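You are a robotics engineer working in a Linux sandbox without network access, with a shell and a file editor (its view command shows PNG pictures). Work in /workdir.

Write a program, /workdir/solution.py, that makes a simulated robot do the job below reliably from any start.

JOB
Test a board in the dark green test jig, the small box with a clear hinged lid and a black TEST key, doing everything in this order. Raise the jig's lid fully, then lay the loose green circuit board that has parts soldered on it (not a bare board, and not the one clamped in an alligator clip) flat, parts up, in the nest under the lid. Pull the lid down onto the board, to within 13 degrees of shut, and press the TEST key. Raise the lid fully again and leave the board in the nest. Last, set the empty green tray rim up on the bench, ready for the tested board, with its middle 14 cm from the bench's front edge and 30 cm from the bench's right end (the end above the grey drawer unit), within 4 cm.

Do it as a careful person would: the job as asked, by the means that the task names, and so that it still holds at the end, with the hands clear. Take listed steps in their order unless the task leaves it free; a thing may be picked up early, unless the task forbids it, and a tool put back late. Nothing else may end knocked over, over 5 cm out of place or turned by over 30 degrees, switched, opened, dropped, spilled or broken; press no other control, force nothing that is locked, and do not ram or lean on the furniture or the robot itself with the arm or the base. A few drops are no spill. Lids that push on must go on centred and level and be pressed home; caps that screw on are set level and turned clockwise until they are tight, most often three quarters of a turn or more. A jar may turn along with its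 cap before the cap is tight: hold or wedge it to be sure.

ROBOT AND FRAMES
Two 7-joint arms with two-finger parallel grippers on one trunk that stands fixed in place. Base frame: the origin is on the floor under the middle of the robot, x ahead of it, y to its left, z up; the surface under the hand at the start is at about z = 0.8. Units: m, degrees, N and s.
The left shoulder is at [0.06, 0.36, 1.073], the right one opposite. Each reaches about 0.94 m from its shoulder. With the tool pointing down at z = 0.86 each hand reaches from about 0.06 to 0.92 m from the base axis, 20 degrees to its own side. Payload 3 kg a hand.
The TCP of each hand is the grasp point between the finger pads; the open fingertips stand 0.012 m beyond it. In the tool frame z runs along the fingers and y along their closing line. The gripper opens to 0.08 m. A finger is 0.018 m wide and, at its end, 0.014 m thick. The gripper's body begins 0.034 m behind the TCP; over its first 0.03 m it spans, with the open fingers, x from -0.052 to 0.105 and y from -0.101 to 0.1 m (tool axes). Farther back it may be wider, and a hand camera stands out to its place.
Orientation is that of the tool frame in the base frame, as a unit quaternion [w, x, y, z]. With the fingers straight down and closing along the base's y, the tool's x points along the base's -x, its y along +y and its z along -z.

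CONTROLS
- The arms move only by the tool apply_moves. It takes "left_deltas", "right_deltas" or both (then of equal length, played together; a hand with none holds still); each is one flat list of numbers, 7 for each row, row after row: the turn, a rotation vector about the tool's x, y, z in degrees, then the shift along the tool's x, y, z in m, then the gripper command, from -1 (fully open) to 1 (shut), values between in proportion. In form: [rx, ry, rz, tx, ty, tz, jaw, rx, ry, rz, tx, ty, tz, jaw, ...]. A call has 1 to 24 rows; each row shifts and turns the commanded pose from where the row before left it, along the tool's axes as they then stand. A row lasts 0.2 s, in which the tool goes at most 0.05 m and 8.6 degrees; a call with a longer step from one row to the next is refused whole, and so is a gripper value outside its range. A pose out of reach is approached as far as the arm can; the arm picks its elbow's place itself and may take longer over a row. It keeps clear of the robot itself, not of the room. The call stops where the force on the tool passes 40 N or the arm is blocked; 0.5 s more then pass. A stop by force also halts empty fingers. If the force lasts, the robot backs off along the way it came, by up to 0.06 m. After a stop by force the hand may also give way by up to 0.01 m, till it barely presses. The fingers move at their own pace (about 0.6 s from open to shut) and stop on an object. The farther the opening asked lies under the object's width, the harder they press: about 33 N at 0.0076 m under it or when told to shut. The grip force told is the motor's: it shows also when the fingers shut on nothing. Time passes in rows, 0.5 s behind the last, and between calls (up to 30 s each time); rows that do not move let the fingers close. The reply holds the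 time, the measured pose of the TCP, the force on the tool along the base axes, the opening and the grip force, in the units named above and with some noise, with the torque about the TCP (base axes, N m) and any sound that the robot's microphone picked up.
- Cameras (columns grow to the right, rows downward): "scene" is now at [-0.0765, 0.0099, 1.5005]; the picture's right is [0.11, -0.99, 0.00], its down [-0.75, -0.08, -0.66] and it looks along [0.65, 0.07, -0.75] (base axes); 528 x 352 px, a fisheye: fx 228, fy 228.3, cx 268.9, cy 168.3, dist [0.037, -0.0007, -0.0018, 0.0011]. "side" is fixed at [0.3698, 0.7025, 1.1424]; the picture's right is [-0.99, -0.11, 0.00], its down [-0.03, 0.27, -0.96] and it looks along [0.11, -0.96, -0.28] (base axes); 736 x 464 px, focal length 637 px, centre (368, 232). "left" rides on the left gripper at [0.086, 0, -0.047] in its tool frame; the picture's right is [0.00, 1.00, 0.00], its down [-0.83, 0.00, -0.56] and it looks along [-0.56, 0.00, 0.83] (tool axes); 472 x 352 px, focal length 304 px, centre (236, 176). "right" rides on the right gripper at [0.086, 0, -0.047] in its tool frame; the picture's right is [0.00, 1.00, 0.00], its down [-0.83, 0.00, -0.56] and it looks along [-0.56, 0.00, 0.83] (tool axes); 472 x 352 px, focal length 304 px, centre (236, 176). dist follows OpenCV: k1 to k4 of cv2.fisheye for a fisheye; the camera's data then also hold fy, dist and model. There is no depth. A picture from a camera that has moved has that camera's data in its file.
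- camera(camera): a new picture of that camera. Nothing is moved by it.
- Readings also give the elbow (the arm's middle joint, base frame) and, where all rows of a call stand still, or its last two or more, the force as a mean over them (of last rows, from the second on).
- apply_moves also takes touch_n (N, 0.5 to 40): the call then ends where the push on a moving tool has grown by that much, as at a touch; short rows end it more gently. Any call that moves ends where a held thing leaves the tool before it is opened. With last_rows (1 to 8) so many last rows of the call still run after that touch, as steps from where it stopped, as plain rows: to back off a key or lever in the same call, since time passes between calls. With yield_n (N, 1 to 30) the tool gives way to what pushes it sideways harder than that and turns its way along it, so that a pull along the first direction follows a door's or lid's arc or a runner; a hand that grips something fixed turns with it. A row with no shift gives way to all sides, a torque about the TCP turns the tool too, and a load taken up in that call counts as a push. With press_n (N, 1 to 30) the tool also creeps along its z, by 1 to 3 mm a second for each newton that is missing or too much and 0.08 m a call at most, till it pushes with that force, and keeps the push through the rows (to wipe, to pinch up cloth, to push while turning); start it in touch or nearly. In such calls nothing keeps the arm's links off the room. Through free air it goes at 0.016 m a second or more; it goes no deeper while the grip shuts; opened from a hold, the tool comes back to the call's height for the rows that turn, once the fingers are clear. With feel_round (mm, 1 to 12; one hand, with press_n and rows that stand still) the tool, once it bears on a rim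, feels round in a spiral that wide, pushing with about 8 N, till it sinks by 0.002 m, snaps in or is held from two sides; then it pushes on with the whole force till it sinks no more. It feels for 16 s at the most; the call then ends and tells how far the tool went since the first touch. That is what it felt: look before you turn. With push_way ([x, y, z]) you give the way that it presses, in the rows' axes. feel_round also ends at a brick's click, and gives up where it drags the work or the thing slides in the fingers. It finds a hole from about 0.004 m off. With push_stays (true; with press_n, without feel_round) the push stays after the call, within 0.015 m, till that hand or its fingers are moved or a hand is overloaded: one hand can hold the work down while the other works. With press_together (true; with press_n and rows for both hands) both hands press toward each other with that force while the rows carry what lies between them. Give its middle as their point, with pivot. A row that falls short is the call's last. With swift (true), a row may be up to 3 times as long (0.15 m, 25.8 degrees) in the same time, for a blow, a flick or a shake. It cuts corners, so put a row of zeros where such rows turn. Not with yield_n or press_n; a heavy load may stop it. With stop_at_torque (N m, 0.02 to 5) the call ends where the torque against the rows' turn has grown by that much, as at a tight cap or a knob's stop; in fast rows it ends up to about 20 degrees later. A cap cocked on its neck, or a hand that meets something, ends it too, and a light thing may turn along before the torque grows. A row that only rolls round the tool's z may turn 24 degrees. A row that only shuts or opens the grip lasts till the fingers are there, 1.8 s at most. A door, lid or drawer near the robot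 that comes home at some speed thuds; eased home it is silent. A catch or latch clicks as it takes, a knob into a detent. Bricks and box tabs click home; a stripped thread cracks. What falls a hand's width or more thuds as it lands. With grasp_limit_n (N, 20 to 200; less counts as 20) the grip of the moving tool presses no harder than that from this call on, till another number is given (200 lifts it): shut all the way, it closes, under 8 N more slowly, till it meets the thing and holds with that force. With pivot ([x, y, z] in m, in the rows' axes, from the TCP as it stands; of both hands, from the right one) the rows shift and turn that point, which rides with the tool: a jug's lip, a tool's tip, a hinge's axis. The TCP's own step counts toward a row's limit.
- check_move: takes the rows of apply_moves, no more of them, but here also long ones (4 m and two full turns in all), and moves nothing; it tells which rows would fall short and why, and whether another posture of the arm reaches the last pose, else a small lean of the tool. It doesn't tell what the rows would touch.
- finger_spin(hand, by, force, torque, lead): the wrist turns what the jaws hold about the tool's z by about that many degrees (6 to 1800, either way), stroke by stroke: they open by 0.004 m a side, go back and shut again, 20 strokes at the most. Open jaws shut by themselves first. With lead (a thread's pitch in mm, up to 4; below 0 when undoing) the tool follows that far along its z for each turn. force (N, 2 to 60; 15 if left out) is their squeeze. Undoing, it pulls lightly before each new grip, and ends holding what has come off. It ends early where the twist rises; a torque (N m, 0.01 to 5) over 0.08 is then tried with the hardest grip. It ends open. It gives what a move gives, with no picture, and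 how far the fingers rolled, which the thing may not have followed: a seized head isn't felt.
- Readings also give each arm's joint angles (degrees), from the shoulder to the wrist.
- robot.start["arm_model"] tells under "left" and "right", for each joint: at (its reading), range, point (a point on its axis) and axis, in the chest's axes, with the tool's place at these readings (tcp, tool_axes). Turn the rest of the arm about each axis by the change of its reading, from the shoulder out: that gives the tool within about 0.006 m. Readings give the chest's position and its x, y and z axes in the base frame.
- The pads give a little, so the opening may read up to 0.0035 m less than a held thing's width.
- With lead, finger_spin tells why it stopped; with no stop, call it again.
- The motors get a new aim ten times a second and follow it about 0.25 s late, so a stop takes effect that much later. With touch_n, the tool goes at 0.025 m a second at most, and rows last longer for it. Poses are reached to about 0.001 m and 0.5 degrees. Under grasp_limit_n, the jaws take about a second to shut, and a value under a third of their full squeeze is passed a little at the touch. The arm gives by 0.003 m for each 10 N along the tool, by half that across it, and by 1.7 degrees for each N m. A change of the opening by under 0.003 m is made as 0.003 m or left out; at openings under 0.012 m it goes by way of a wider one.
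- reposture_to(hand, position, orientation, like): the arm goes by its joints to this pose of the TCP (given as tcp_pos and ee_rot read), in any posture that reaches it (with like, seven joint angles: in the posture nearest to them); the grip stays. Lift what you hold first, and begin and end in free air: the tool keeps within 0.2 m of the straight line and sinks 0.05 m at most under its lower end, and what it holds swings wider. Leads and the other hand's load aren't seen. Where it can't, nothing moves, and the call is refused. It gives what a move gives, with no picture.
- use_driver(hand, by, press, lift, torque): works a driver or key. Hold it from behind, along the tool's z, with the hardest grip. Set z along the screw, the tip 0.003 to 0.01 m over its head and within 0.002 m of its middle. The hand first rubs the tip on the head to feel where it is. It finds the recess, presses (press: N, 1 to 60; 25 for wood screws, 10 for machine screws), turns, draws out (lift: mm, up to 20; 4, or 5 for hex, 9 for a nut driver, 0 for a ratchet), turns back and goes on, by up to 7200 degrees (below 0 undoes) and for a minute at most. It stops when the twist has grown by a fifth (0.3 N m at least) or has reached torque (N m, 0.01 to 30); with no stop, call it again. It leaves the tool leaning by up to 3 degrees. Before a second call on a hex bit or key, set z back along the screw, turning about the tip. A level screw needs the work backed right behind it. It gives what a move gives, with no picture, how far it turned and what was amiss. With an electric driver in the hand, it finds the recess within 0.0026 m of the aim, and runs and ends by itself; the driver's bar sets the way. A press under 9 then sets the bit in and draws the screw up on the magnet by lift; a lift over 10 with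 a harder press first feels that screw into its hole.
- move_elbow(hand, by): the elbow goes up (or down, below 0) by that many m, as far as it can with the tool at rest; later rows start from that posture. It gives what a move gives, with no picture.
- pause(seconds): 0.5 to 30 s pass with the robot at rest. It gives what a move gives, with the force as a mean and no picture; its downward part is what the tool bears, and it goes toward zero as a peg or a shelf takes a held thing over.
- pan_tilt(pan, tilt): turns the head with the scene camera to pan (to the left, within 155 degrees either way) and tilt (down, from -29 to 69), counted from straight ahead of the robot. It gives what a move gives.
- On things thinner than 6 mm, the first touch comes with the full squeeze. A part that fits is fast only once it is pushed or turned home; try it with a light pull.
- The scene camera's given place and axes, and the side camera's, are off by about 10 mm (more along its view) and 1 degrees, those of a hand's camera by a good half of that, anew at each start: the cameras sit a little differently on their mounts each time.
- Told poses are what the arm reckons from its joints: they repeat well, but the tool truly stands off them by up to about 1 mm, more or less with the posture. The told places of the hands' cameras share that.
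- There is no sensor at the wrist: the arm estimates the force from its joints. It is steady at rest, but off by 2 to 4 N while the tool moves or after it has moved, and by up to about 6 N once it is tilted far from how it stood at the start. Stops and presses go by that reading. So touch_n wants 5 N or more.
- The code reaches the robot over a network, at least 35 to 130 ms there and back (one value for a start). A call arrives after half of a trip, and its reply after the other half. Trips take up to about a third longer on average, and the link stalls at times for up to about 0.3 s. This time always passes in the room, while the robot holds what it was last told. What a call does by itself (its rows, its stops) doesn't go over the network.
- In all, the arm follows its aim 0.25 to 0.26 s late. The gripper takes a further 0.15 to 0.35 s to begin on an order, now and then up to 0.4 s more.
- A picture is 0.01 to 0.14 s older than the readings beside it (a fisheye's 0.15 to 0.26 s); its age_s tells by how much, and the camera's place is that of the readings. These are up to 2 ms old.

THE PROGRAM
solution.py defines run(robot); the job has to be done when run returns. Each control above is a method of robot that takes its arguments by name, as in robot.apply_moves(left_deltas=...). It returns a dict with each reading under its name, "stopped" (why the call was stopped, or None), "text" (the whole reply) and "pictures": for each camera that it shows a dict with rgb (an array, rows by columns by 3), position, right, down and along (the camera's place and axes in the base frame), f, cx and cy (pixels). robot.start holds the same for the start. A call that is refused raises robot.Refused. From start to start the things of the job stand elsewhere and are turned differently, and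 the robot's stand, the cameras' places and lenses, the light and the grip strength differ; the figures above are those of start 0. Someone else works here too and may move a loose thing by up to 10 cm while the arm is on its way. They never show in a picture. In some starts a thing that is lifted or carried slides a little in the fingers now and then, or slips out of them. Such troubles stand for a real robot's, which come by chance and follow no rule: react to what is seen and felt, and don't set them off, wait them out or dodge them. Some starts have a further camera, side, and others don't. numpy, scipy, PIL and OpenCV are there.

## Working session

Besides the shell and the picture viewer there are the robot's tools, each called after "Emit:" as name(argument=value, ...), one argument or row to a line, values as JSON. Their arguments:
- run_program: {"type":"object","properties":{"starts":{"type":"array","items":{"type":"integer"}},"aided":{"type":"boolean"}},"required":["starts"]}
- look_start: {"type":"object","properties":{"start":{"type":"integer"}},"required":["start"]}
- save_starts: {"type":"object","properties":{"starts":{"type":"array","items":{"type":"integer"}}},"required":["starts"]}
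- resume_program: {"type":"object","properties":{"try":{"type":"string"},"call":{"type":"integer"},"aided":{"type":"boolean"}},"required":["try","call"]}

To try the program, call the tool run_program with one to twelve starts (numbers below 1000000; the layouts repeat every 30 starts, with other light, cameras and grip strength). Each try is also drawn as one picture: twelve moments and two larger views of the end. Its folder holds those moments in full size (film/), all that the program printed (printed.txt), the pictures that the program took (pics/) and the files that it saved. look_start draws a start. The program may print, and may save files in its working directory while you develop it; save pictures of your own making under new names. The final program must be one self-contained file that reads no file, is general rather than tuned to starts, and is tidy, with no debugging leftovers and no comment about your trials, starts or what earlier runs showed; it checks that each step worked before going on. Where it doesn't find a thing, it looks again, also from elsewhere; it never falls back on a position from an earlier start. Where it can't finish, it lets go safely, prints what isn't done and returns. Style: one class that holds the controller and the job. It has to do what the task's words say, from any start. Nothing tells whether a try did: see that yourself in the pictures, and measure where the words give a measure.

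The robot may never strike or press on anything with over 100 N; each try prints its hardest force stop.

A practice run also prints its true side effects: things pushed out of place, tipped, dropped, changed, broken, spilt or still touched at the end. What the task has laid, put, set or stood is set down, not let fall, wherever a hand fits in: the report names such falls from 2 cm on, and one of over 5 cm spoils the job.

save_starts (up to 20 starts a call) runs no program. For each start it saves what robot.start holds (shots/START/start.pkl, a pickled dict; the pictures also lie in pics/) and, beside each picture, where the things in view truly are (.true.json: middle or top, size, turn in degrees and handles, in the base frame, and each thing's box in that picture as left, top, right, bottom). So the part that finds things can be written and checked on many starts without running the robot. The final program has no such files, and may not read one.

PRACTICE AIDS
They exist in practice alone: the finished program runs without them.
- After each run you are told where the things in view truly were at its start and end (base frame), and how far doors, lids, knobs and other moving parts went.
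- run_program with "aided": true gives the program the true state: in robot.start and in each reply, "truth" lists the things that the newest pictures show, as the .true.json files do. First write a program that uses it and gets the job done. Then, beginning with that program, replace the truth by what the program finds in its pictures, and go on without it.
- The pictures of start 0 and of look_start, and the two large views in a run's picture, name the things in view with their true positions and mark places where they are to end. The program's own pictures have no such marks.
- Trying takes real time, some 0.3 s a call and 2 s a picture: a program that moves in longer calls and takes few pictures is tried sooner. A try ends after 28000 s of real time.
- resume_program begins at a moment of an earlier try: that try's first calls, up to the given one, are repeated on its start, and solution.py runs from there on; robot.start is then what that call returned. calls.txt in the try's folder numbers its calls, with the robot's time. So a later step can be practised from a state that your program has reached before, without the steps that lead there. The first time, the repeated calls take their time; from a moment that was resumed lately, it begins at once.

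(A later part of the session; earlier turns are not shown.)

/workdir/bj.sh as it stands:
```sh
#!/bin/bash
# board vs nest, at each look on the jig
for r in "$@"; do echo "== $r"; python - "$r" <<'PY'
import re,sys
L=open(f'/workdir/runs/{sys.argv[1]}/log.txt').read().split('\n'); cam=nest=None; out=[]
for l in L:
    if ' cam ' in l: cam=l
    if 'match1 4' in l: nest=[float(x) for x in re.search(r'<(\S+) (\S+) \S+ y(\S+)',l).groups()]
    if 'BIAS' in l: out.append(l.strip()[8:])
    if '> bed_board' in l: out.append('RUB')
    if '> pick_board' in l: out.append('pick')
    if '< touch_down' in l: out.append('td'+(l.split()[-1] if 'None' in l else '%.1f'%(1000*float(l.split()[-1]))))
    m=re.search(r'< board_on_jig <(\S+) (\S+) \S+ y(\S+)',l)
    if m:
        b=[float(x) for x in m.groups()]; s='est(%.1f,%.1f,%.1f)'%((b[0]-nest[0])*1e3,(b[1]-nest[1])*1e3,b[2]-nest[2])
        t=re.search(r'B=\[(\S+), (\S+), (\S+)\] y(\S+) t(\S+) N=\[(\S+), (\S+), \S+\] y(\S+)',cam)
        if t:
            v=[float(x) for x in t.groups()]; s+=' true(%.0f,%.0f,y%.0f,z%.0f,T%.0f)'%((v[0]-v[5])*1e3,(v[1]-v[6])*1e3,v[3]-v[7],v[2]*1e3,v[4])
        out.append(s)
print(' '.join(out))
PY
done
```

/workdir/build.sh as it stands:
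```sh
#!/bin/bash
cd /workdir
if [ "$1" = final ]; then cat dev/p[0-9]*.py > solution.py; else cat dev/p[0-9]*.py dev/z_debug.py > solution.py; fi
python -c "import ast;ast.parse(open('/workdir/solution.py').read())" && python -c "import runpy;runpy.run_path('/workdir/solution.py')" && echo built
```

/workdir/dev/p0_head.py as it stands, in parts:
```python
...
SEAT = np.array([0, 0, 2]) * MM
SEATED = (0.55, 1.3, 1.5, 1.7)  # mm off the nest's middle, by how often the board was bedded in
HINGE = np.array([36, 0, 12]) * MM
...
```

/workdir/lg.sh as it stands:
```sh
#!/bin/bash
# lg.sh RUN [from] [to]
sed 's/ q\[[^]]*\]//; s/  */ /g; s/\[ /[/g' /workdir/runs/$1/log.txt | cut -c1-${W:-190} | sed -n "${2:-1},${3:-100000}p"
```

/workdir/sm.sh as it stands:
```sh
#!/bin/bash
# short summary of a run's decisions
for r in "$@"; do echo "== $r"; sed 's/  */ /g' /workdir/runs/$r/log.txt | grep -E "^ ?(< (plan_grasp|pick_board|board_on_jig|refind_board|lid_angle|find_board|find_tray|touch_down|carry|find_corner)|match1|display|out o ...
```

Emit:
run_program(
  starts=[25,26,27,28,29,41,44,50],
  aided=true,
)

```text
start 25: the program ran to its end; ended at 245 s after 143 calls; force stops 0; side effects: none; picture: runs/022_start25/film.png
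truly, at the start (base frame, m): test jig lid middle [0.695, -0.16, 0.851], turned to -0.0 degrees (shut 0.0, open 100.0); finished circuit board middle [0.69, 0.15, 0.805], turned -90.0 degrees; test jig nest top [0.696, -0.16, 0.841], turned -90.0 degrees; test key middle [0.63, -0.195, 0.822], slid to -0.0 (shut 0.0, open 0.002); green pass tray middle [0.519, -0.099, 0.807], turned 169.0 degrees; workbench middle [0.8, 0.35, 0.4], turned -90.0 degrees; board test jig plug middle [0.685, -0.438, 0.838], turned 180.0 degrees; board test jig cord middle [0.685, -0.315, 0.818]; board test jig middle [0.685, -0.16, 0.827], turned -90.0 degrees; reflow hot plate plug middle [0.795, -0.438, 0.838], turned 180.0 degrees; reflow hot plate cord middle [0.8, -0.197, 0.81]; ultrasonic cleaner plug middle [0.905, -0.438, 0.838], turned 180.0 degrees; hot plate switch middle [0.642, -0.008, 0.83], turned to -12.0 degrees (shut -12.0, open 12.0); antistatic brush middle [0.618, 0.035, 0.808], turned -90.0 degrees
truly, at the end (base frame, m): test jig lid middle [0.739, -0.156, 0.887], turned to 99.4 degrees (shut 0.0, open 100.0); finished circuit board middle [0.697, -0.155, 0.843], turned -90.0 degrees; test jig nest top [0.697, -0.156, 0.841], turned -89.0 degrees; test key middle [0.631, -0.192, 0.822], slid to -0.0 (shut 0.0, open 0.002); green pass tray middle [0.489, -0.196, 0.807], turned 168.0 degrees; workbench middle [0.8, 0.35, 0.4], turned -90.0 degrees; soldering iron middle [0.677, 0.408, 0.939], turned 4.0 degrees; board test jig plug middle [0.685, -0.438, 0.838], turned 180.0 degrees; iron rest middle [0.707, 0.452, 0.899], turned -90.0 degrees; iron cord middle [0.686, 0.686, 0.851]; board test jig cord middle [0.686, -0.312, 0.82]
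truly, parts that move: test jig lid turns from 0 (shut) to 100 (open) degrees: -0 at the start, -0 to 100 on the way, 99.4 at the end; test key slides from 0 (shut) to 2 (open) mm: -0 at the start, -0 to 1.5 on the way, -0 at the end; hot plate switch turns from -12 (shut) to 12 (open) degrees: -12 at the start, -12 to -12 on the way, -12 at the end; cleaner start key slides from 0 (shut) to 2 (open) mm: -0 at the start, -0 to -0 on the way, -0 at the end; cleaner lid turns from 0 (shut) to 105 (open) degrees: -0 at the start, -0 to -0 on the way, -0 at the end; syringe plunger slides from 0 (shut) to 27 (open) mm: 0 at the start, 0 to 0 on the way, 0 at the end; tweezers arm turns from 0 (shut) to 2 (open) degrees: -0 at the start, -0 to -0 on the way, -0 at the end; alligator clip lever turns from 0 (shut) to 22 (open) degrees: -0.1 at the start, -0.1 to -0.1 on the way, -0.1 at the end
The board is tested and lies in the open jig; the tray stands ready.

start 26: the program ran to its end; ended at 277 s after 164 calls; force stops 0; side effects: none; picture: runs/022_start26/film.png
truly, at the start (base frame, m): test jig lid middle [0.695, -0.16, 0.851], turned to -0.0 degrees (shut 0.0, open 100.0); finished circuit board middle [0.69, 0.15, 0.805], turned -90.0 degrees; test jig nest top [0.696, -0.16, 0.841], turned -90.0 degrees; test key middle [0.63, -0.195, 0.822], slid to -0.0 (shut 0.0, open 0.002); green pass tray middle [0.515, -0.057, 0.807], turned 80.0 degrees; workbench middle [0.8, 0.35, 0.4], turned -90.0 degrees; board test jig plug middle [0.685, -0.438, 0.838], turned -180.0 degrees; board test jig cord middle [0.685, -0.314, 0.818]; hot plate switch middle [0.642, -0.008, 0.83], turned to -12.0 degrees (shut -12.0, open 12.0); antistatic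 brush middle [0.618, 0.035, 0.808], turned -90.0 degrees; alligator clip lever middle [0.726, 0.238, 0.863], turned to -0.1 degrees (shut 0.0, open 22.0); board test jig middle [0.685, -0.16, 0.827], turned -90.0 degrees; reflow hot plate middle [0.71, 0.03, 0.836], turned -90.0 degrees; alligator clip middle [0.734, 0.238, 0.86], turned to 0.0 degrees (shut 0.0, open 90.0); reflow hot plate plug middle [0.795, -0.438, 0.838], turned 180.0 degrees; soldering iron middle [0.677, 0.409, 0.939], turned 4.0 degrees
truly, at the end (base frame, m): test jig lid middle [0.741, -0.16, 0.887], turned to 98.5 degrees (shut 0.0, open 100.0); finished circuit board middle [0.7, -0.16, 0.843], turned -90.0 degrees; test jig nest top [0.699, -0.16, 0.841], turned -91.0 degrees; test key middle [0.633, -0.194, 0.822], slid to -0.0 (shut 0.0, open 0.002); green pass tray middle [0.489, -0.201, 0.807], turned 80.0 degrees; workbench middle [0.8, 0.35, 0.4], turned -90.0 degrees; soldering iron middle [0.677, 0.409, 0.939], turned 4.0 degrees; board test jig plug middle [0.685, -0.438, 0.838], turned 180.0 degrees; iron rest middle [0.707, 0.452, 0.899], turned -90.0 degrees; prototype circuit board middle [0.683, 0.354, 0.851], turned -88.0 degrees; bare circuit board middle [0.631, 0.347, 0.803], turned 90.0 degrees; iron cord middle [0.686, 0.686, 0.851]; board test jig cord middle [0.686, -0.314, 0.818]
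truly, parts that move: test jig lid turns from 0 (shut) to 100 (open) degrees: -0 at the start, -0 to 100 on the way, 98.5 at the end; test key slides from 0 (shut) to 2 (open) mm: -0 at the start, -0 to 1.5 on the way, -0 at the end; hot plate switch turns from -12 (shut) to 12 (open) degrees: -12 at the start, -12 to -12 on the way, -12 at the end; alligator clip lever turns from 0 (shut) to 22 (open) degrees: -0.1 at the start, -0.1 to -0.1 on the way, -0.1 at the end; alligator clip turns from 0 (shut) to 90 (open) degrees: 0 at the start, 0 to 0 on the way, 0 at the end; alligator clip lever turns from -3 (shut) to 22 (open) degrees: -0.2 at the start, -0.2 to -0.2 on the way, -0.2 at the end; cleaner start key slides from 0 (shut) to 2 (open) mm: -0 at the start, -0 to -0 on the way, -0 at the end; cleaner lid turns from 0 (shut) to 105 (open) degrees: -0 at the start, -0 to -0 on the way, -0 at the end
The board is tested and lies in the open jig; the tray stands ready.

start 27: the program ran to its end; ended at 251 s after 152 calls; force stops 0; side effects: none; picture: runs/022_start27/film.png
truly, at the start (base frame, m): test jig lid middle [0.645, -0.11, 0.851], turned to -0.0 degrees (shut 0.0, open 100.0); finished circuit board middle [0.64, 0.2, 0.805], turned -90.0 degrees; test jig nest top [0.646, -0.11, 0.841], turned -90.0 degrees; test key middle [0.58, -0.145, 0.822], slid to -0.0 (shut 0.0, open 0.002); green pass tray middle [0.45, -0.054, 0.807], turned -179.0 degrees; workbench middle [0.75, 0.4, 0.4], turned -90.0 degrees; alligator clip lever middle [0.676, 0.288, 0.863], turned to -0.1 degrees (shut 0.0, open 22.0); board test jig plug middle [0.635, -0.388, 0.838], turned -180.0 degrees; alligator clip middle [0.684, 0.288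, 0.86], turned to 0.0 degrees (shut 0.0, open 90.0); soldering iron middle [0.627, 0.459, 0.939], turned 4.0 degrees; board test jig cord middle [0.635, -0.264, 0.818]; helping hands bar middle [0.706, 0.348, 0.867], turned to 0.0 degrees (shut 0.0, open 35.0); reflow hot plate middle [0.66, 0.08, 0.836], turned -90.0 degrees; reflow hot plate plug middle [0.745, -0.388, 0.838], turned 180.0 degrees; hot plate switch middle [0.592, 0.042, 0.83], turned to -12.0 degrees (shut -12.0, open 12.0); alligator clip lever middle [0.657, 0.401, 0.858], turned to -0.2 degrees (shut -3.0, open 22.0)
truly, at the end (base frame, m): test jig lid middle [0.689, -0.108, 0.887], turned to 98.8 degrees (shut 0.0, open 100.0); finished circuit board middle [0.647, -0.109, 0.843], turned -90.0 degrees; test jig nest top [0.647, -0.109, 0.841], turned -89.0 degrees; green pass tray middle [0.438, -0.147, 0.807], turned -178.0 degrees; workbench middle [0.75, 0.4, 0.4], turned -90.0 degrees; soldering iron middle [0.627, 0.459, 0.939], turned 4.0 degrees; prototype circuit board middle [0.633, 0.404, 0.851], turned -88.0 degrees; iron rest middle [0.657, 0.502, 0.899], turned -90.0 degrees; board test jig plug middle [0.635, -0.388, 0.838], turned 180.0 degrees; bare circuit board middle [0.581, 0.397, 0.803], turned 90.0 degrees; helping hands bar middle [0.706, 0.348, 0.867], turned to 0.0 degrees (shut 0.0, open 35.0); solder paste syringe middle [0.65, 0.322, 0.815], turned -90.0 degrees; alligator clip lever middle [0.676, 0.288, 0.863], turned to -0.1 degrees (shut 0.0, open 22.0); alligator clip middle [0.684, 0.288, 0.86], turned to 0.0 degrees (shut 0.0, open 90.0); board test jig cord middle [0.636, -0.264, 0.818]; iron cord middle [0.636, 0.736, 0.851]
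truly, parts that move: test jig lid turns from 0 (shut) to 100 (open) degrees: -0 at the start, -0 to 100 on the way, 98.8 at the end; test key slides from 0 (shut) to 2 (open) mm: -0 at the start, -0 to 1.5 on the way, -0 at the end; alligator clip lever turns from 0 (shut) to 22 (open) degrees: -0.1 at the start, -0.1 to -0.1 on the way, -0.1 at the end; alligator clip turns from 0 (shut) to 90 (open) degrees: 0 at the start, 0 to 0 on the way, 0 at the end; helping hands bar turns from 0 (shut) to 35 (open) degrees: 0 at the start, 0 to 0 on the way, 0 at the end; hot plate switch turns from -12 (shut) to 12 (open) degrees: -12 at the start, -12 to -12 on the way, -12 at the end; alligator clip lever turns from -3 (shut) to 22 (open) degrees: -0.2 at the start, -0.2 to -0.2 on the way, -0.2 at the end; alligator clip lever turns from -3 (shut) to 22 (open) degrees: -0.2 at the start, -0.2 to -0.2 on the way, -0.2 at the end
The board is tested and lies in the open jig; the tray stands ready.

start 28: the program ran to its end; ended at 232 s after 139 calls; force stops 0; side effects: none; picture: runs/022_start28/film.png
truly, at the start (base frame, m): test jig lid middle [0.595, -0.06, 0.851], turned to -0.0 degrees (shut 0.0, open 100.0); finished circuit board middle [0.59, 0.25, 0.805], turned -90.0 degrees; test jig nest top [0.596, -0.06, 0.841], turned -90.0 degrees; green pass tray middle [0.406, -0.021, 0.807], turned -67.0 degrees; workbench middle [0.7, 0.45, 0.4], turned -90.0 degrees; alligator clip lever middle [0.626, 0.338, 0.863], turned to -0.1 degrees (shut 0.0, open 22.0); alligator clip middle [0.634, 0.338, 0.86], turned to 0.0 degrees (shut 0.0, open 90.0); board test jig plug middle [0.585, -0.338, 0.838], turned 180.0 degrees; helping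 hands bar middle [0.656, 0.398, 0.867], turned to 0.0 degrees (shut 0.0, open 35.0); reflow hot plate plug middle [0.695, -0.338, 0.838], turned 180.0 degrees; soldering iron middle [0.577, 0.508, 0.939], turned 4.0 degrees; reflow hot plate middle [0.61, 0.13, 0.836], turned -90.0 degrees; alligator clip lever middle [0.607, 0.451, 0.858], turned to -0.2 degrees (shut -3.0, open 22.0); alligator clip middle [0.621, 0.451, 0.855], turned to -0.0 degrees (shut 0.0, open 90.0); hot plate switch middle [0.542, 0.092, 0.83], turned to -12.0 degrees (shut -12.0, open 12.0); board test jig cord middle [0.585, -0.215, 0.818]
truly, at the end (base frame, m): test jig lid middle [0.642, -0.057, 0.887], turned to 99.6 degrees (shut 0.0, open 100.0); finished circuit board middle [0.601, -0.058, 0.843], turned -87.0 degrees; test jig nest top [0.6, -0.058, 0.841], turned -88.0 degrees; green pass tray middle [0.389, -0.099, 0.807], turned -67.0 degrees; workbench middle [0.7, 0.45, 0.4], turned -90.0 degrees; soldering iron middle [0.577, 0.508, 0.939], turned 4.0 degrees; prototype circuit board middle [0.583, 0.454, 0.851], turned -88.0 degrees; alligator clip lever middle [0.607, 0.451, 0.858], turned to -0.2 degrees (shut -3.0, open 22.0); bare circuit board middle [0.532, 0.447, 0.803], turned 90.0 degrees; iron rest middle [0.607, 0.552, 0.899], turned -90.0 degrees; alligator clip middle [0.621, 0.451, 0.855], turned to -0.0 degrees (shut 0.0, open 90.0); board test jig plug middle [0.585, -0.338, 0.838], turned 180.0 degrees; tweezers arm middle [0.569, 0.384, 0.807], turned to -0.0 degrees (shut 0.0, open 2.0); tweezers middle [0.567, 0.385, 0.804], turned -90.0 degrees; helping hands bar middle [0.656, 0.398, 0.867], turned to 0.0 degrees (shut 0.0, open 35.0); alligator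 clip lever middle [0.626, 0.338, 0.863], turned to -0.1 degrees (shut 0.0, open 22.0)
truly, parts that move: test jig lid turns from 0 (shut) to 100 (open) degrees: -0 at the start, -0 to 100 on the way, 99.6 at the end; alligator clip lever turns from 0 (shut) to 22 (open) degrees: -0.1 at the start, -0.1 to -0.1 on the way, -0.1 at the end; alligator clip turns from 0 (shut) to 90 (open) degrees: 0 at the start, 0 to 0 on the way, 0 at the end; helping hands bar turns from 0 (shut) to 35 (open) degrees: 0 at the start, 0 to 0 on the way, 0 at the end; alligator clip lever turns from -3 (shut) to 22 (open) degrees: -0.2 at the start, -0.2 to -0.2 on the way, -0.2 at the end; alligator clip turns from 0 (shut) to 90 (open) degrees: -0 at the start, -0 to -0 on the way, -0 at the end; hot plate switch turns from -12 (shut) to 12 (open) degrees: -12 at the start, -12 to -12 on the way, -12 at the end; alligator clip lever turns from -3 (shut) to 22 (open) degrees: -0.2 at the start, -0.2 to -0.2 on the way, -0.2 at the end
The board is tested and lies in the open jig; the tray stands ready.

start 29: the program ran to its end; ended at 243 s after 139 calls; force stops 0; side effects: none; picture: runs/022_start29/film.png
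truly, at the start (base frame, m): test jig lid middle [0.645, -0.11, 0.851], turned to -0.0 degrees (shut 0.0, open 100.0); finished circuit board middle [0.64, 0.2, 0.805], turned -90.0 degrees; test jig nest top [0.646, -0.11, 0.841], turned -90.0 degrees; test key middle [0.58, -0.145, 0.822], slid to -0.0 (shut 0.0, open 0.002); green pass tray middle [0.443, -0.019, 0.807], turned -75.0 degrees; workbench middle [0.75, 0.4, 0.4], turned -90.0 degrees; hot plate switch middle [0.592, 0.042, 0.83], turned to -12.0 degrees (shut -12.0, open 12.0); reflow hot plate middle [0.66, 0.08, 0.836], turned -90.0 degrees; antistatic brush middle [0.568, 0.085, 0.808], turned -90.0 degrees; alligator clip lever middle [0.676, 0.288, 0.863], turned to -0.1 degrees (shut 0.0, open 22.0); alligator clip middle [0.684, 0.288, 0.86], turned to 0.0 degrees (shut 0.0, open 90.0); helping hands bar middle [0.706, 0.348, 0.867], turned to 0.0 degrees (shut 0.0, open 35.0); tweezers middle [0.617, 0.335, 0.804], turned -90.0 degrees; board test jig plug middle [0.635, -0.388, 0.838], turned -180.0 degrees; tweezers arm middle [0.619, 0.334, 0.807], turned to -0.0 degrees (shut 0.0, open 2.0); solder paste syringe middle [0.65, 0.322, 0.815], turned -90.0 degrees
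truly, at the end (base frame, m): test jig lid middle [0.691, -0.109, 0.887], turned to 99.9 degrees (shut 0.0, open 100.0); finished circuit board middle [0.649, -0.11, 0.843], turned -89.0 degrees; test jig nest top [0.648, -0.11, 0.841], turned -89.0 degrees; test key middle [0.583, -0.147, 0.822], slid to -0.0 (shut 0.0, open 0.002); green pass tray middle [0.438, -0.15, 0.807], turned -75.0 degrees; workbench middle [0.75, 0.4, 0.4], turned -90.0 degrees; soldering iron middle [0.627, 0.459, 0.939], turned 4.0 degrees; prototype circuit board middle [0.633, 0.404, 0.851], turned -88.0 degrees; iron rest middle [0.657, 0.502, 0.899], turned -90.0 degrees; board test jig plug middle [0.635, -0.388, 0.838], turned 180.0 degrees; bare circuit board middle [0.581, 0.397, 0.803], turned 90.0 degrees; tweezers arm middle [0.619, 0.334, 0.807], turned to -0.0 degrees (shut 0.0, open 2.0); tweezers middle [0.617, 0.335, 0.804], turned -90.0 degrees; helping hands bar middle [0.706, 0.348, 0.867], turned to 0.0 degrees (shut 0.0, open 35.0); solder paste syringe middle [0.65, 0.322, 0.815], turned -90.0 degrees; alligator clip lever middle [0.676, 0.288, 0.863], turned to -0.1 degrees (shut 0.0, open 22.0)
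truly, parts that move: test jig lid turns from 0 (shut) to 100 (open) degrees: -0 at the start, -0 to 100 on the way, 99.9 at the end; test key slides from 0 (shut) to 2 (open) mm: -0 at the start, -0 to 1.5 on the way, -0 at the end; hot plate switch turns from -12 (shut) to 12 (open) degrees: -12 at the start, -12 to -12 on the way, -12 at the end; alligator clip lever turns from 0 (shut) to 22 (open) degrees: -0.1 at the start, -0.1 to -0.1 on the way, -0.1 at the end; alligator clip turns from 0 (shut) to 90 (open) degrees: 0 at the start, 0 to 0 on the way, 0 at the end; helping hands bar turns from 0 (shut) to 35 (open) degrees: 0 at the start, 0 to 0 on the way, 0 at the end; tweezers arm turns from 0 (shut) to 2 (open) degrees: -0 at the start, -0 to -0 on the way, -0 at the end; syringe plunger slides from 0 (shut) to 27 (open) mm: 0 at the start, 0 to 0 on the way, 0 at the end
The board is tested and lies in the open jig; the tray stands ready.

start 41: the program ran to its end; ended at 241 s after 140 calls; force stops 0; side effects: none; picture: runs/022_start41/film.png
truly, at the start (base frame, m): test jig lid middle [0.595, -0.11, 0.851], turned to -0.0 degrees (shut 0.0, open 100.0); finished circuit board middle [0.59, 0.2, 0.805], turned -90.0 degrees; test jig nest top [0.596, -0.11, 0.841], turned -90.0 degrees; test key middle [0.53, -0.145, 0.822], slid to -0.0 (shut 0.0, open 0.002); green pass tray middle [0.417, -0.015, 0.807], turned 153.0 degrees; workbench middle [0.7, 0.4, 0.4], turned -90.0 degrees; board test jig plug middle [0.585, -0.388, 0.838], turned 180.0 degrees; alligator clip lever middle [0.626, 0.288, 0.863], turned to -0.1 degrees (shut 0.0, open 22.0); alligator clip middle [0.634, 0.288, 0.86], turned to 0.0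 degrees (shut 0.0, open 90.0); reflow hot plate plug middle [0.695, -0.388, 0.838], turned 180.0 degrees; helping hands bar middle [0.656, 0.348, 0.867], turned to 0.0 degrees (shut 0.0, open 35.0); reflow hot plate middle [0.61, 0.08, 0.836], turned -90.0 degrees; board test jig cord middle [0.585, -0.265, 0.818]; cleaner lid middle [0.844, 0.05, 0.899], turned to -0.0 degrees (shut 0.0, open 105.0); cleaner tank middle [0.84, 0.05, 0.87], turned -90.0 degrees; helping hands stand middle [0.665, 0.342, 0.833], turned -90.0 degrees
truly, at the end (base frame, m): test jig lid middle [0.638, -0.109, 0.887], turned to 99.3 degrees (shut 0.0, open 100.0); finished circuit board middle [0.596, -0.109, 0.843], turned -90.0 degrees; test jig nest top [0.595, -0.109, 0.841], turned -90.0 degrees; test key middle [0.529, -0.144, 0.822], slid to -0.0 (shut 0.0, open 0.002); green pass tray middle [0.388, -0.146, 0.807], turned 153.0 degrees; workbench middle [0.7, 0.4, 0.4], turned -90.0 degrees; soldering iron middle [0.577, 0.458, 0.939], turned 4.0 degrees; prototype circuit board middle [0.583, 0.404, 0.851], turned -88.0 degrees; iron rest middle [0.607, 0.502, 0.899], turned -90.0 degrees; board test jig plug middle [0.585, -0.388, 0.838], turned 180.0 degrees; bare circuit board middle [0.532, 0.397, 0.803], turned 90.0 degrees; helping hands bar middle [0.656, 0.348, 0.867], turned to 0.0 degrees (shut 0.0, open 35.0); solder paste syringe middle [0.6, 0.322, 0.815], turned -90.0 degrees; alligator clip lever middle [0.626, 0.288, 0.863], turned to -0.1 degrees (shut 0.0, open 22.0); alligator clip middle [0.634, 0.288, 0.86], turned to 0.0 degrees (shut 0.0, open 90.0); reflow hot plate plug middle [0.695, -0.388, 0.838], turned 180.0 degrees
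truly, parts that move: test jig lid turns from 0 (shut) to 100 (open) degrees: -0 at the start, -0 to 100 on the way, 99.3 at the end; test key slides from 0 (shut) to 2 (open) mm: -0 at the start, -0 to 1.5 on the way, -0 at the end; alligator clip lever turns from 0 (shut) to 22 (open) degrees: -0.1 at the start, -0.1 to -0.1 on the way, -0.1 at the end; alligator clip turns from 0 (shut) to 90 (open) degrees: 0 at the start, 0 to 0 on the way, 0 at the end; helping hands bar turns from 0 (shut) to 35 (open) degrees: 0 at the start, 0 to 0 on the way, 0 at the end; cleaner lid turns from 0 (shut) to 105 (open) degrees: -0 at the start, -0 to -0 on the way, -0 at the end; hot plate switch turns from -12 (shut) to 12 (open) degrees: -12 at the start, -12 to -12 on the way, -12 at the end; cleaner start key slides from 0 (shut) to 2 (open) mm: -0 at the start, -0 to -0 on the way, -0 at the end
The board is tested and lies in the open jig; the tray stands ready.

start 44: the program ran to its end; ended at 252 s after 150 calls; force stops 0; side effects: none; picture: runs/022_start44/film.png
truly, at the start (base frame, m): test jig lid middle [0.645, -0.11, 0.851], turned to -0.0 degrees (shut 0.0, open 100.0); finished circuit board middle [0.64, 0.2, 0.805], turned -90.0 degrees; test jig nest top [0.646, -0.11, 0.841], turned -90.0 degrees; test key middle [0.58, -0.145, 0.822], slid to -0.0 (shut 0.0, open 0.002); green pass tray middle [0.436, -0.039, 0.807], turned 12.0 degrees; workbench middle [0.75, 0.4, 0.4], turned -90.0 degrees; hot plate switch middle [0.592, 0.042, 0.83], turned to -12.0 degrees (shut -12.0, open 12.0); antistatic brush middle [0.568, 0.085, 0.808], turned -90.0 degrees; reflow hot plate middle [0.66, 0.08, 0.836], turned -90.0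 degrees; alligator clip lever middle [0.676, 0.288, 0.863], turned to -0.1 degrees (shut 0.0, open 22.0); alligator clip middle [0.684, 0.288, 0.86], turned to 0.0 degrees (shut 0.0, open 90.0); board test jig plug middle [0.635, -0.388, 0.838], turned -180.0 degrees; tweezers middle [0.617, 0.335, 0.804], turned -90.0 degrees; tweezers arm middle [0.619, 0.334, 0.807], turned to -0.0 degrees (shut 0.0, open 2.0); helping hands bar middle [0.706, 0.348, 0.867], turned to 0.0 degrees (shut 0.0, open 35.0); solder paste syringe middle [0.65, 0.322, 0.815], turned -90.0 degrees
truly, at the end (base frame, m): test jig lid middle [0.689, -0.108, 0.887], turned to 98.1 degrees (shut 0.0, open 100.0); finished circuit board middle [0.647, -0.108, 0.843], turned -90.0 degrees; test jig nest top [0.647, -0.108, 0.841], turned -90.0 degrees; green pass tray middle [0.437, -0.147, 0.807], turned 12.0 degrees; workbench middle [0.75, 0.4, 0.4], turned -90.0 degrees; soldering iron middle [0.627, 0.459, 0.939], turned 4.0 degrees; prototype circuit board middle [0.633, 0.404, 0.851], turned -88.0 degrees; iron rest middle [0.657, 0.502, 0.899], turned -90.0 degrees; bare circuit board middle [0.581, 0.397, 0.803], turned 90.0 degrees; board test jig plug middle [0.635, -0.388, 0.838], turned 180.0 degrees; alligator clip lever middle [0.657, 0.401, 0.858], turned to -0.2 degrees (shut -3.0, open 22.0); alligator clip middle [0.671, 0.401, 0.855], turned to -0.0 degrees (shut 0.0, open 90.0); tweezers arm middle [0.619, 0.334, 0.807], turned to -0.0 degrees (shut 0.0, open 2.0); tweezers middle [0.617, 0.335, 0.804], turned -90.0 degrees; helping hands bar middle [0.706, 0.348, 0.867], turned to 0.0 degrees (shut 0.0, open 35.0); solder paste syringe middle [0.65, 0.322, 0.815],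 turned -90.0 degrees
truly, parts that move: test jig lid turns from 0 (shut) to 100 (open) degrees: -0 at the start, -0 to 100 on the way, 98.1 at the end; test key slides from 0 (shut) to 2 (open) mm: -0 at the start, -0 to 1.5 on the way, -0 at the end; hot plate switch turns from -12 (shut) to 12 (open) degrees: -12 at the start, -12 to -12 on the way, -12 at the end; alligator clip lever turns from 0 (shut) to 22 (open) degrees: -0.1 at the start, -0.1 to -0.1 on the way, -0.1 at the end; alligator clip turns from 0 (shut) to 90 (open) degrees: 0 at the start, 0 to 0 on the way, -0 at the end; tweezers arm turns from 0 (shut) to 2 (open) degrees: -0 at the start, -0 to -0 on the way, -0 at the end; helping hands bar turns from 0 (shut) to 35 (open) degrees: 0 at the start, 0 to 0 on the way, 0 at the end; alligator clip lever turns from -3 (shut) to 22 (open) degrees: -0.2 at the start, -0.2 to -0.2 on the way, -0.2 at the end
The board is tested and lies in the open jig; the tray stands ready.

start 50: the program ran to its end; ended at 295 s after 192 calls; force stops 0; side effects: none; picture: runs/022_start50/film.png
truly, at the start (base frame, m): test jig lid middle [0.645, -0.11, 0.851], turned to -0.0 degrees (shut 0.0, open 100.0); finished circuit board middle [0.64, 0.2, 0.805], turned -90.0 degrees; test jig nest top [0.646, -0.11, 0.841], turned -90.0 degrees; test key middle [0.58, -0.145, 0.822], slid to -0.0 (shut 0.0, open 0.002); green pass tray middle [0.469, -0.023, 0.807], turned 6.0 degrees; workbench middle [0.75, 0.4, 0.4], turned -90.0 degrees; alligator clip lever middle [0.676, 0.288, 0.863], turned to -0.1 degrees (shut 0.0, open 22.0); alligator clip middle [0.684, 0.288, 0.86], turned to 0.0 degrees (shut 0.0, open 90.0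); helping hands bar middle [0.706, 0.348, 0.867], turned to 0.0 degrees (shut 0.0, open 35.0); reflow hot plate middle [0.66, 0.08, 0.836], turned -90.0 degrees; soldering iron middle [0.627, 0.459, 0.939], turned 4.0 degrees; hot plate switch middle [0.592, 0.042, 0.83], turned to -12.0 degrees (shut -12.0, open 12.0); alligator clip lever middle [0.657, 0.401, 0.858], turned to -0.2 degrees (shut -3.0, open 22.0); solder paste syringe middle [0.65, 0.322, 0.815], turned -90.0 degrees; alligator clip middle [0.671, 0.401, 0.855], turned to -0.0 degrees (shut 0.0, open 90.0); helping hands stand middle [0.715, 0.342, 0.833], turned -90.0 degrees
truly, at the end (base frame, m): test jig lid middle [0.688, -0.109, 0.887], turned to 99.5 degrees (shut 0.0, open 100.0); finished circuit board middle [0.647, -0.109, 0.843], turned -89.0 degrees; test jig nest top [0.645, -0.109, 0.841], turned -90.0 degrees; green pass tray middle [0.437, -0.148, 0.807], turned 6.0 degrees; workbench middle [0.75, 0.4, 0.4], turned -90.0 degrees; soldering iron middle [0.627, 0.459, 0.939], turned 4.0 degrees; iron rest middle [0.657, 0.502, 0.899], turned -90.0 degrees; board test jig plug middle [0.635, -0.388, 0.838], turned 180.0 degrees; helping hands bar middle [0.706, 0.348, 0.867], turned to 0.0 degrees (shut 0.0, open 35.0); solder paste syringe middle [0.65, 0.322, 0.815], turned -90.0 degrees; alligator clip lever middle [0.676, 0.288, 0.863], turned to -0.1 degrees (shut 0.0, open 22.0); alligator clip middle [0.684, 0.288, 0.86], turned to 0.0 degrees (shut 0.0, open 90.0); board test jig cord middle [0.635, -0.264, 0.818]; iron cord middle [0.636, 0.736, 0.851]; reflow hot plate plug middle [0.745, -0.388, 0.838], turned 180.0 degrees; silicone work mat middle [0.709, 0.4, 0.806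], turned -90.0 degrees
truly, parts that move: test jig lid turns from 0 (shut) to 100 (open) degrees: -0 at the start, -0 to 100 on the way, 99.5 at the end; test key slides from 0 (shut) to 2 (open) mm: -0 at the start, -0 to 1.5 on the way, -0 at the end; alligator clip lever turns from 0 (shut) to 22 (open) degrees: -0.1 at the start, -0.1 to -0.1 on the way, -0.1 at the end; alligator clip turns from 0 (shut) to 90 (open) degrees: 0 at the start, 0 to 0 on the way, 0 at the end; helping hands bar turns from 0 (shut) to 35 (open) degrees: 0 at the start, 0 to 0 on the way, 0 at the end; hot plate switch turns from -12 (shut) to 12 (open) degrees: -12 at the start, -12 to -12 on the way, -12 at the end; alligator clip lever turns from -3 (shut) to 22 (open) degrees: -0.2 at the start, -0.2 to -0.2 on the way, -0.2 at the end; alligator clip turns from 0 (shut) to 90 (open) degrees: -0 at the start, -0 to -0 on the way, -0 at the end
The board is tested and lies in the open jig; the tray stands ready.
```

```bash
cd /workdir && ./bj.sh 022_start{25,26,27,28,29,41,44,50}; for r in 022_start26 022_start50; do ./sm.sh $r | cut -c1-1100; done; grep -h "display corr" runs/022*/log.txt | tr -d '\n'; grep -c "STOP" runs/022*/log.txt | tr '\n' ' '
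```

```text
== 022_start25
pick td1.1 tdNone pick td-0.1 tdNone est(1.1,1.6,-1.0) true(1,2,y0,z844,T4) RUB td0.3 est(-0.1,0.0,0.0) true(0,0,y-1,z843,T0) est(0.0,0.3,-0.2) true(0,1,y-1,z843,T0) td-0.1
== 022_start26
pick td0.1 tdNone pick td1.0 tdNone est(-0.5,-0.1,0.7) true(0,0,y0,z843,T0) RUB td-0.1 est(0.8,-0.8,-0.1) true(1,0,y-1,z843,T0) est(0.5,-0.9,0.3) true(1,0,y1,z843,T0) td0.0
== 022_start27
pick td0.8 tdNone pick td0.1 tdNone est(0.8,0.4,1.2) true(1,1,y1,z844,T6) RUB td0.8 est(0.6,-0.3,-0.4) true(1,0,y-1,z843,T0) est(0.2,-0.4,-0.1) true(0,0,y-1,z843,T0) td0.4
== 022_start28
pick td2.2 tdNone pick td1.3 tdNone est(0.4,0.0,0.3) true(1,1,y1,z843,T0) est(0.6,0.2,0.3) true(1,0,y1,z843,T0) td0.0
== 022_start29
pick td0.2 tdNone pick td0.9 tdNone est(0.6,0.2,-0.3) true(1,1,y0,z843,T0) RUB td-0.0 est(0.5,-0.1,-0.1) true(1,1,y0,z843,T0) est(0.7,-0.2,-0.4) true(1,0,y0,z843,T0) td-0.1
== 022_start41
pick td-0.0 tdNone pick td0.3 tdNone est(0.6,0.3,-0.1) true(1,1,y1,z843,T0) RUB td-0.2 est(0.5,-0.9,0.2) true(0,0,y0,z843,T0) est(0.6,-0.9,0.3) true(1,0,y0,z843,T0) td-0.1
== 022_start44
pick td0.4 tdNone pick td0.7 tdNone est(0.2,1.0,0.1) true(0,2,y1,z844,T4) RUB td0.4 est(-0.2,-0.4,-0.3) true(0,0,y0,z843,T0) est(-0.1,-0.3,-0.2) true(0,0,y0,z843,T0) td0.0
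== 022_start50
pick td2.0 tdNone pick td-0.5 pick td-0.6 pick pick pick td0.2 tdNone est(0.4,-0.2,0.0) true(1,0,y1,z843,T0) est(0.5,-0.1,0.0) true(2,0,y1,z843,T0) td-0.2
== 022_start26
 lid -3|lid 99|m 4 <0.6965 -0.1601 y-0.6 s0.93> d=[0.3 0. ]|BJ None|find_board <0.6920 0.1489 y-0.8 s0.71>|G('edges', 90, 20) left False |RF <0.6905 0.1496 y-0.1 s0.78>|G('edges', 90, 20) left False |td 0.0001|PK <0.6904 0.1496 y-0.2>|td None|G('socket', 0, -13) right True |RF <0.5814 0.1205 y-3.3 s0.75>|G('socket', 0, -13) right True |td 0.0010|PK <0.5818 0.1206 0.7992 y-3.2>|td None|m 4 <0.6967 -0.1602 y-0.7 s0.93> d=[0.3 0. ]|BJ <0.6962 -0.1603 y0.0 s0.69>|RF <0.6962 -0.1603 y0.0 s0.69>|td -0.0001|m 4 <0.6967 -0.1603 y-0.6 s0.93> d=[0.2 0.1]|BJ <0.6975 -0.1611 y-0.7 s0.69>|RF <0.6975 -0.1611 y-0.7 s0.69>|lid 99|lid -5|lid -2|display corr 0.38|lid -3|lid 96|lid 97|m 4 <0.7001 -0.1601 y-1.1 s0.93> d=[0.3 0.1]|BJ <0.7006 -0.1610 y-0.8 s0.70>|find_corner <0.3497 -0.5003 y-0.0>|find_tray <0.5163 -0.0581 y79.7 s0.81>|find_tray <0.5454 -0.0055 y79.6 s0.80>|td 0|find_tray <0.4905 -0.2017 y79.0 s0.81>
== 022_start50
 lid 0|lid 101|m 4 <0.6440 -0.1087 y0.3 s0.91> d=[ 0.6 -0. ]|BJ None|find_board <0.6379 0.2006 y0.4 s0.69>|G('edges', 90, 20) left False |RF <0.6388 0.1999 y0.3 s0.76>|G('edges', 90, 20) left False |td 0.0020|PK <0.6397 0.2000 y0.4>|td None|G('socket', 0, -13) right True |RF <0.5189 0.1803 y-0.2 s0.75>|G('socket', 0, -13) right True |td -0.0005|PK <0.5186 0.1806 y-0.1>|#72 t121 apply r 0.5288 0.1193 0.8318 [ 0 -14 0] o0.0/3 F[ 0 2 -1] STOP the held thing left the tool; the commanded pos|carry stopped in row 11 (right hand): the held thing left the tool|G('socket', 0, -13) right True |RF <0.5322 0.1216 y-0.5 s0.76>|G('socket', 0, -13) right True |RF <0.5320 0.1217 y-0.5 s0.76>|G('socket',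 0, -13) right True |td -0.0006|PK <0.5318 0.1215 y-0.8>|#94 t149 apply r 0.5305 -0.0395 0.8325 [ 0 -13 0] o0.0/2 F[0 0 0] STOP the held thing left the tool; the commanded pose|carry stopped in row 19 (right hand): the held thing left the tool|G('socket', 0, -13) right True |RF <0.5333 -0.0356 y0.1 s0.66>|G('socket', 0, -13) right True |RF <0.5337 -0.0355 y0.1 s0.66>|G('socket', 0, -13) right True |PK
    display corr 0.42    display corr 0.38    display corr 0.49    display corr 0.5    display corr 0.46    display corr 0.52    display corr 0.36    display corr 0.5runs/022_start25/log.txt:4 runs/022_start26/log.txt:5 runs/022_start27/log.txt:4 runs/022_start28/log.txt:4 runs/022_start29/log.txt:4 runs/022_start41/log.txt:4 runs/022_start44/log.txt:4 runs/022_start50/log.txt:7 
```

```bash
cd /workdir && a=$(grep -n "#94 " runs/022_start50/log.txt | cut -d: -f1); W=150 ./lg.sh 022_start50 $a $((a+75)) | sed 's/ N=.* T=/ T=/; s/STOP stopped in row \([0-9]*\) (right hand): the force on the tool changed.*/STOP\1/' | grep -v "^ >" | grep -v "plan_grasp\|sightings"
```

```text
 #94 t149 apply r 0.5305 -0.0395 0.8325 [0 -13 0] o0.0/2 F[0 0 0] STOP stopped in row 19 (right hand): the held thing left the tool; the commanded pos
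 < carry stopped in row 19 (right hand): the held thing left the tool
 #95 t150 apply r 0.5303 -0.0397 0.8324 [0 -13 0] o15.1/0 F[0 0 0] 
 #96 t151 apply r 0.5303 -0.0396 0.8415 [0 -13 0] o15.1/0 F[-1 1 0] 
 #97 t153 apply r 0.5302 -0.0397 0.8415 [0 -13 0] o0.0/20 F[-1 1 0] 
 #98 t154 apply r 0.5302 -0.0397 0.8415 [0 -13 0] o15.1/0 F[-1 1 0] {'grasp_limit_n': 200} 
 #99 t155 apply r 0.5304 -0.0397 0.8720 [0 -13 0] o15.1/0 F[0 2 -1] 
 < put_board <0.5345 -0.0538 0.8000 y0.3>
 #102 t158 apply r 0.5452 -0.0539 0.9114 [0 16 0] o80.0/0 F[1 0 -1] 
 #103 cam right i=21 B=[0.535, -0.036, 0.802] y-90.0 t0 T=[0.469, -0.023, 0.807] y6.0 t0
 < refind_board <0.5333 -0.0356 0.8000 y0.1 s0.66>
 #106 t162 apply r 0.5440 -0.0357 0.9106 [0 16 0] o80.0/0 F[0 0 0] 
 #107 cam right i=22 B=[0.535, -0.036, 0.802] y-90.0 t0 T=[0.469, -0.023, 0.807] y6.0 t0
 < refind_board <0.5337 -0.0355 0.8000 y0.1 s0.66>
 #109 t164 apply r 0.5300 -0.0206 0.9063 [0 -13 0] o15.4/0 F[-1 1 0] 
 #110 t168 apply r 0.5297 -0.0223 0.8372 [0 -13 0] o15.4/0 F[-1 2 -1] {'touch_n': 12} 
 #111 cam right i=23 B=[0.535, -0.036, 0.802] y-90.0 t0 T=[0.469, -0.023, 0.807] y6.0 t0
 < triangulate [[0.533 -0.0365 0.8015],0.0022]
 < pick_board None
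 #114 t170 apply r 0.5438 -0.0345 0.9118 [0 16 0] o80.0/0 F[1 -1 -1] 
 #115 cam right i=24 B=[0.535, -0.036, 0.802] y-90.0 t0 T=[0.469, -0.023, 0.807] y6.0 t0
 < refind_board <0.5336 -0.0353 0.8000 y0.3 s0.66>
 #117 t173 apply r 0.5285 -0.0217 0.9064 [1 -19 0] o15.1/0 F[-1 2 -1] 
 #118 t176 apply r 0.5284 -0.0212 0.8378 [0 -19 0] o15.1/0 F[0 2 -1] {'touch_n': 12} 
 #119 cam right i=25 B=[0.535, -0.036, 0.802] y-90.0 t0 T=[0.469, -0.023, 0.807] y6.0 t0
 < triangulate [[0.5331 -0.0386 0.7987],0.0069]
 < pick_board None
 #122 t179 apply r 0.5440 -0.0352 0.9114 [0 16 0] o79.8/0 F[0 -1 -1] 
 #123 cam right i=26 B=[0.535, -0.036, 0.802] y-90.0 t0 T=[0.469, -0.023, 0.807] y6.0 t0
 < refind_board <0.5336 -0.0353 0.8000 y0.3 s0.66>
 #125 t182 apply r 0.5295 -0.0200 0.9061 [0 -13 0] o14.8/0 F[-1 1 0] 
 #126 t185 apply r 0.5297 -0.0213 0.8376 [0 -13 0] o14.8/0 F[-1 1 0] {'touch_n': 12} 
 #127 cam right i=27 B=[0.535, -0.036, 0.802] y-90.0 t0 T=[0.469, -0.023, 0.807] y6.0 t0
 < triangulate [[0.5345 -0.0381 0.7951],0.0058]
 #128 t186 apply r 0.5293 -0.0212 0.8205 [0 -13 0] o14.8/0 F[0 1 0] 
 #129 t188 apply r 0.5296 -0.0210 0.8159 [0 -13 0] o14.8/0 F[0 1 1] {'touch_n': 5} STOP9
 < touch_down 0.0002
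 #130 t190 apply r 0.5295 -0.0210 0.8158 [0 -13 0] o6.4/20 F[0 1 0] {'grasp_limit_n': 20} 
 < pick_board <0.5336 -0.0354 0.8000 y0.5>
 #131 t195 apply r 0.6391 -0.0955 0.8830 [0 -13 0] o6.4/20 F[0 1 -1] 
 #132 t197 apply r 0.6401 -0.0947 0.8612 [0 -13 0] o6.4/21 F[0 1 0] {'touch_n': 8} 
 #133 t199 apply r 0.6402 -0.0949 0.8580 [0 -13 0] o6.4/19 F[-1 1 0] {'touch_n': 5} 
 < touch_down None
 #134 t200 apply r 0.6403 -0.0949 0.8580 [0 -13 0] o15.4/0 F[-1 1 0] 
 #135 t202 apply r 0.6401 -0.0946 0.8670 [0 -13 0] o15.4/0 F[0 2 -1] 
 #136 t203 apply r 0.6401 -0.0945 0.8672 [0 -13 0] o0.0/16 F[0 2 -1] 
```

```bash
cd /workdir && sed -i 's/SEATED = (0.55,/SEATED = (0.5,/' dev/p0_head.py && ./build.sh; cat > an.sh <<'EOF'
#!/bin/bash
# anomalies of runs
for r in "$@"; do f=/workdir/runs/$r/log.txt
echo "$r picks=$(grep -c '> pick_board' $f) miss=$(grep -c '< pick_board None' $f) slips=$(grep -c 'STOP.*held thing' $f) rubs=$(grep -c '> bed_board' $f) lidlooks=$(grep -c '< lid_angle' $f) lidNone=$(grep -c '< lid_angle None' $f) keys=$(grep -c 'display corr' $f) trays=$(grep -c '> find_tray' $f) finds=$(grep -c '> find_board' $f) hard=$(grep -c 'passed its limit\|blocked' $f) oor=$(grep -c 'out of reach' $f) $(grep '< refind_board' $f | head -3 | sed -E 's/.*<([0-9.]{5})[0-9] (-?[0-9.]{5})[0-9].*/\1,\2/' | uniq | tr '\n' ' ')"; done
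EOF
chmod +x an.sh
```

```text
built
```

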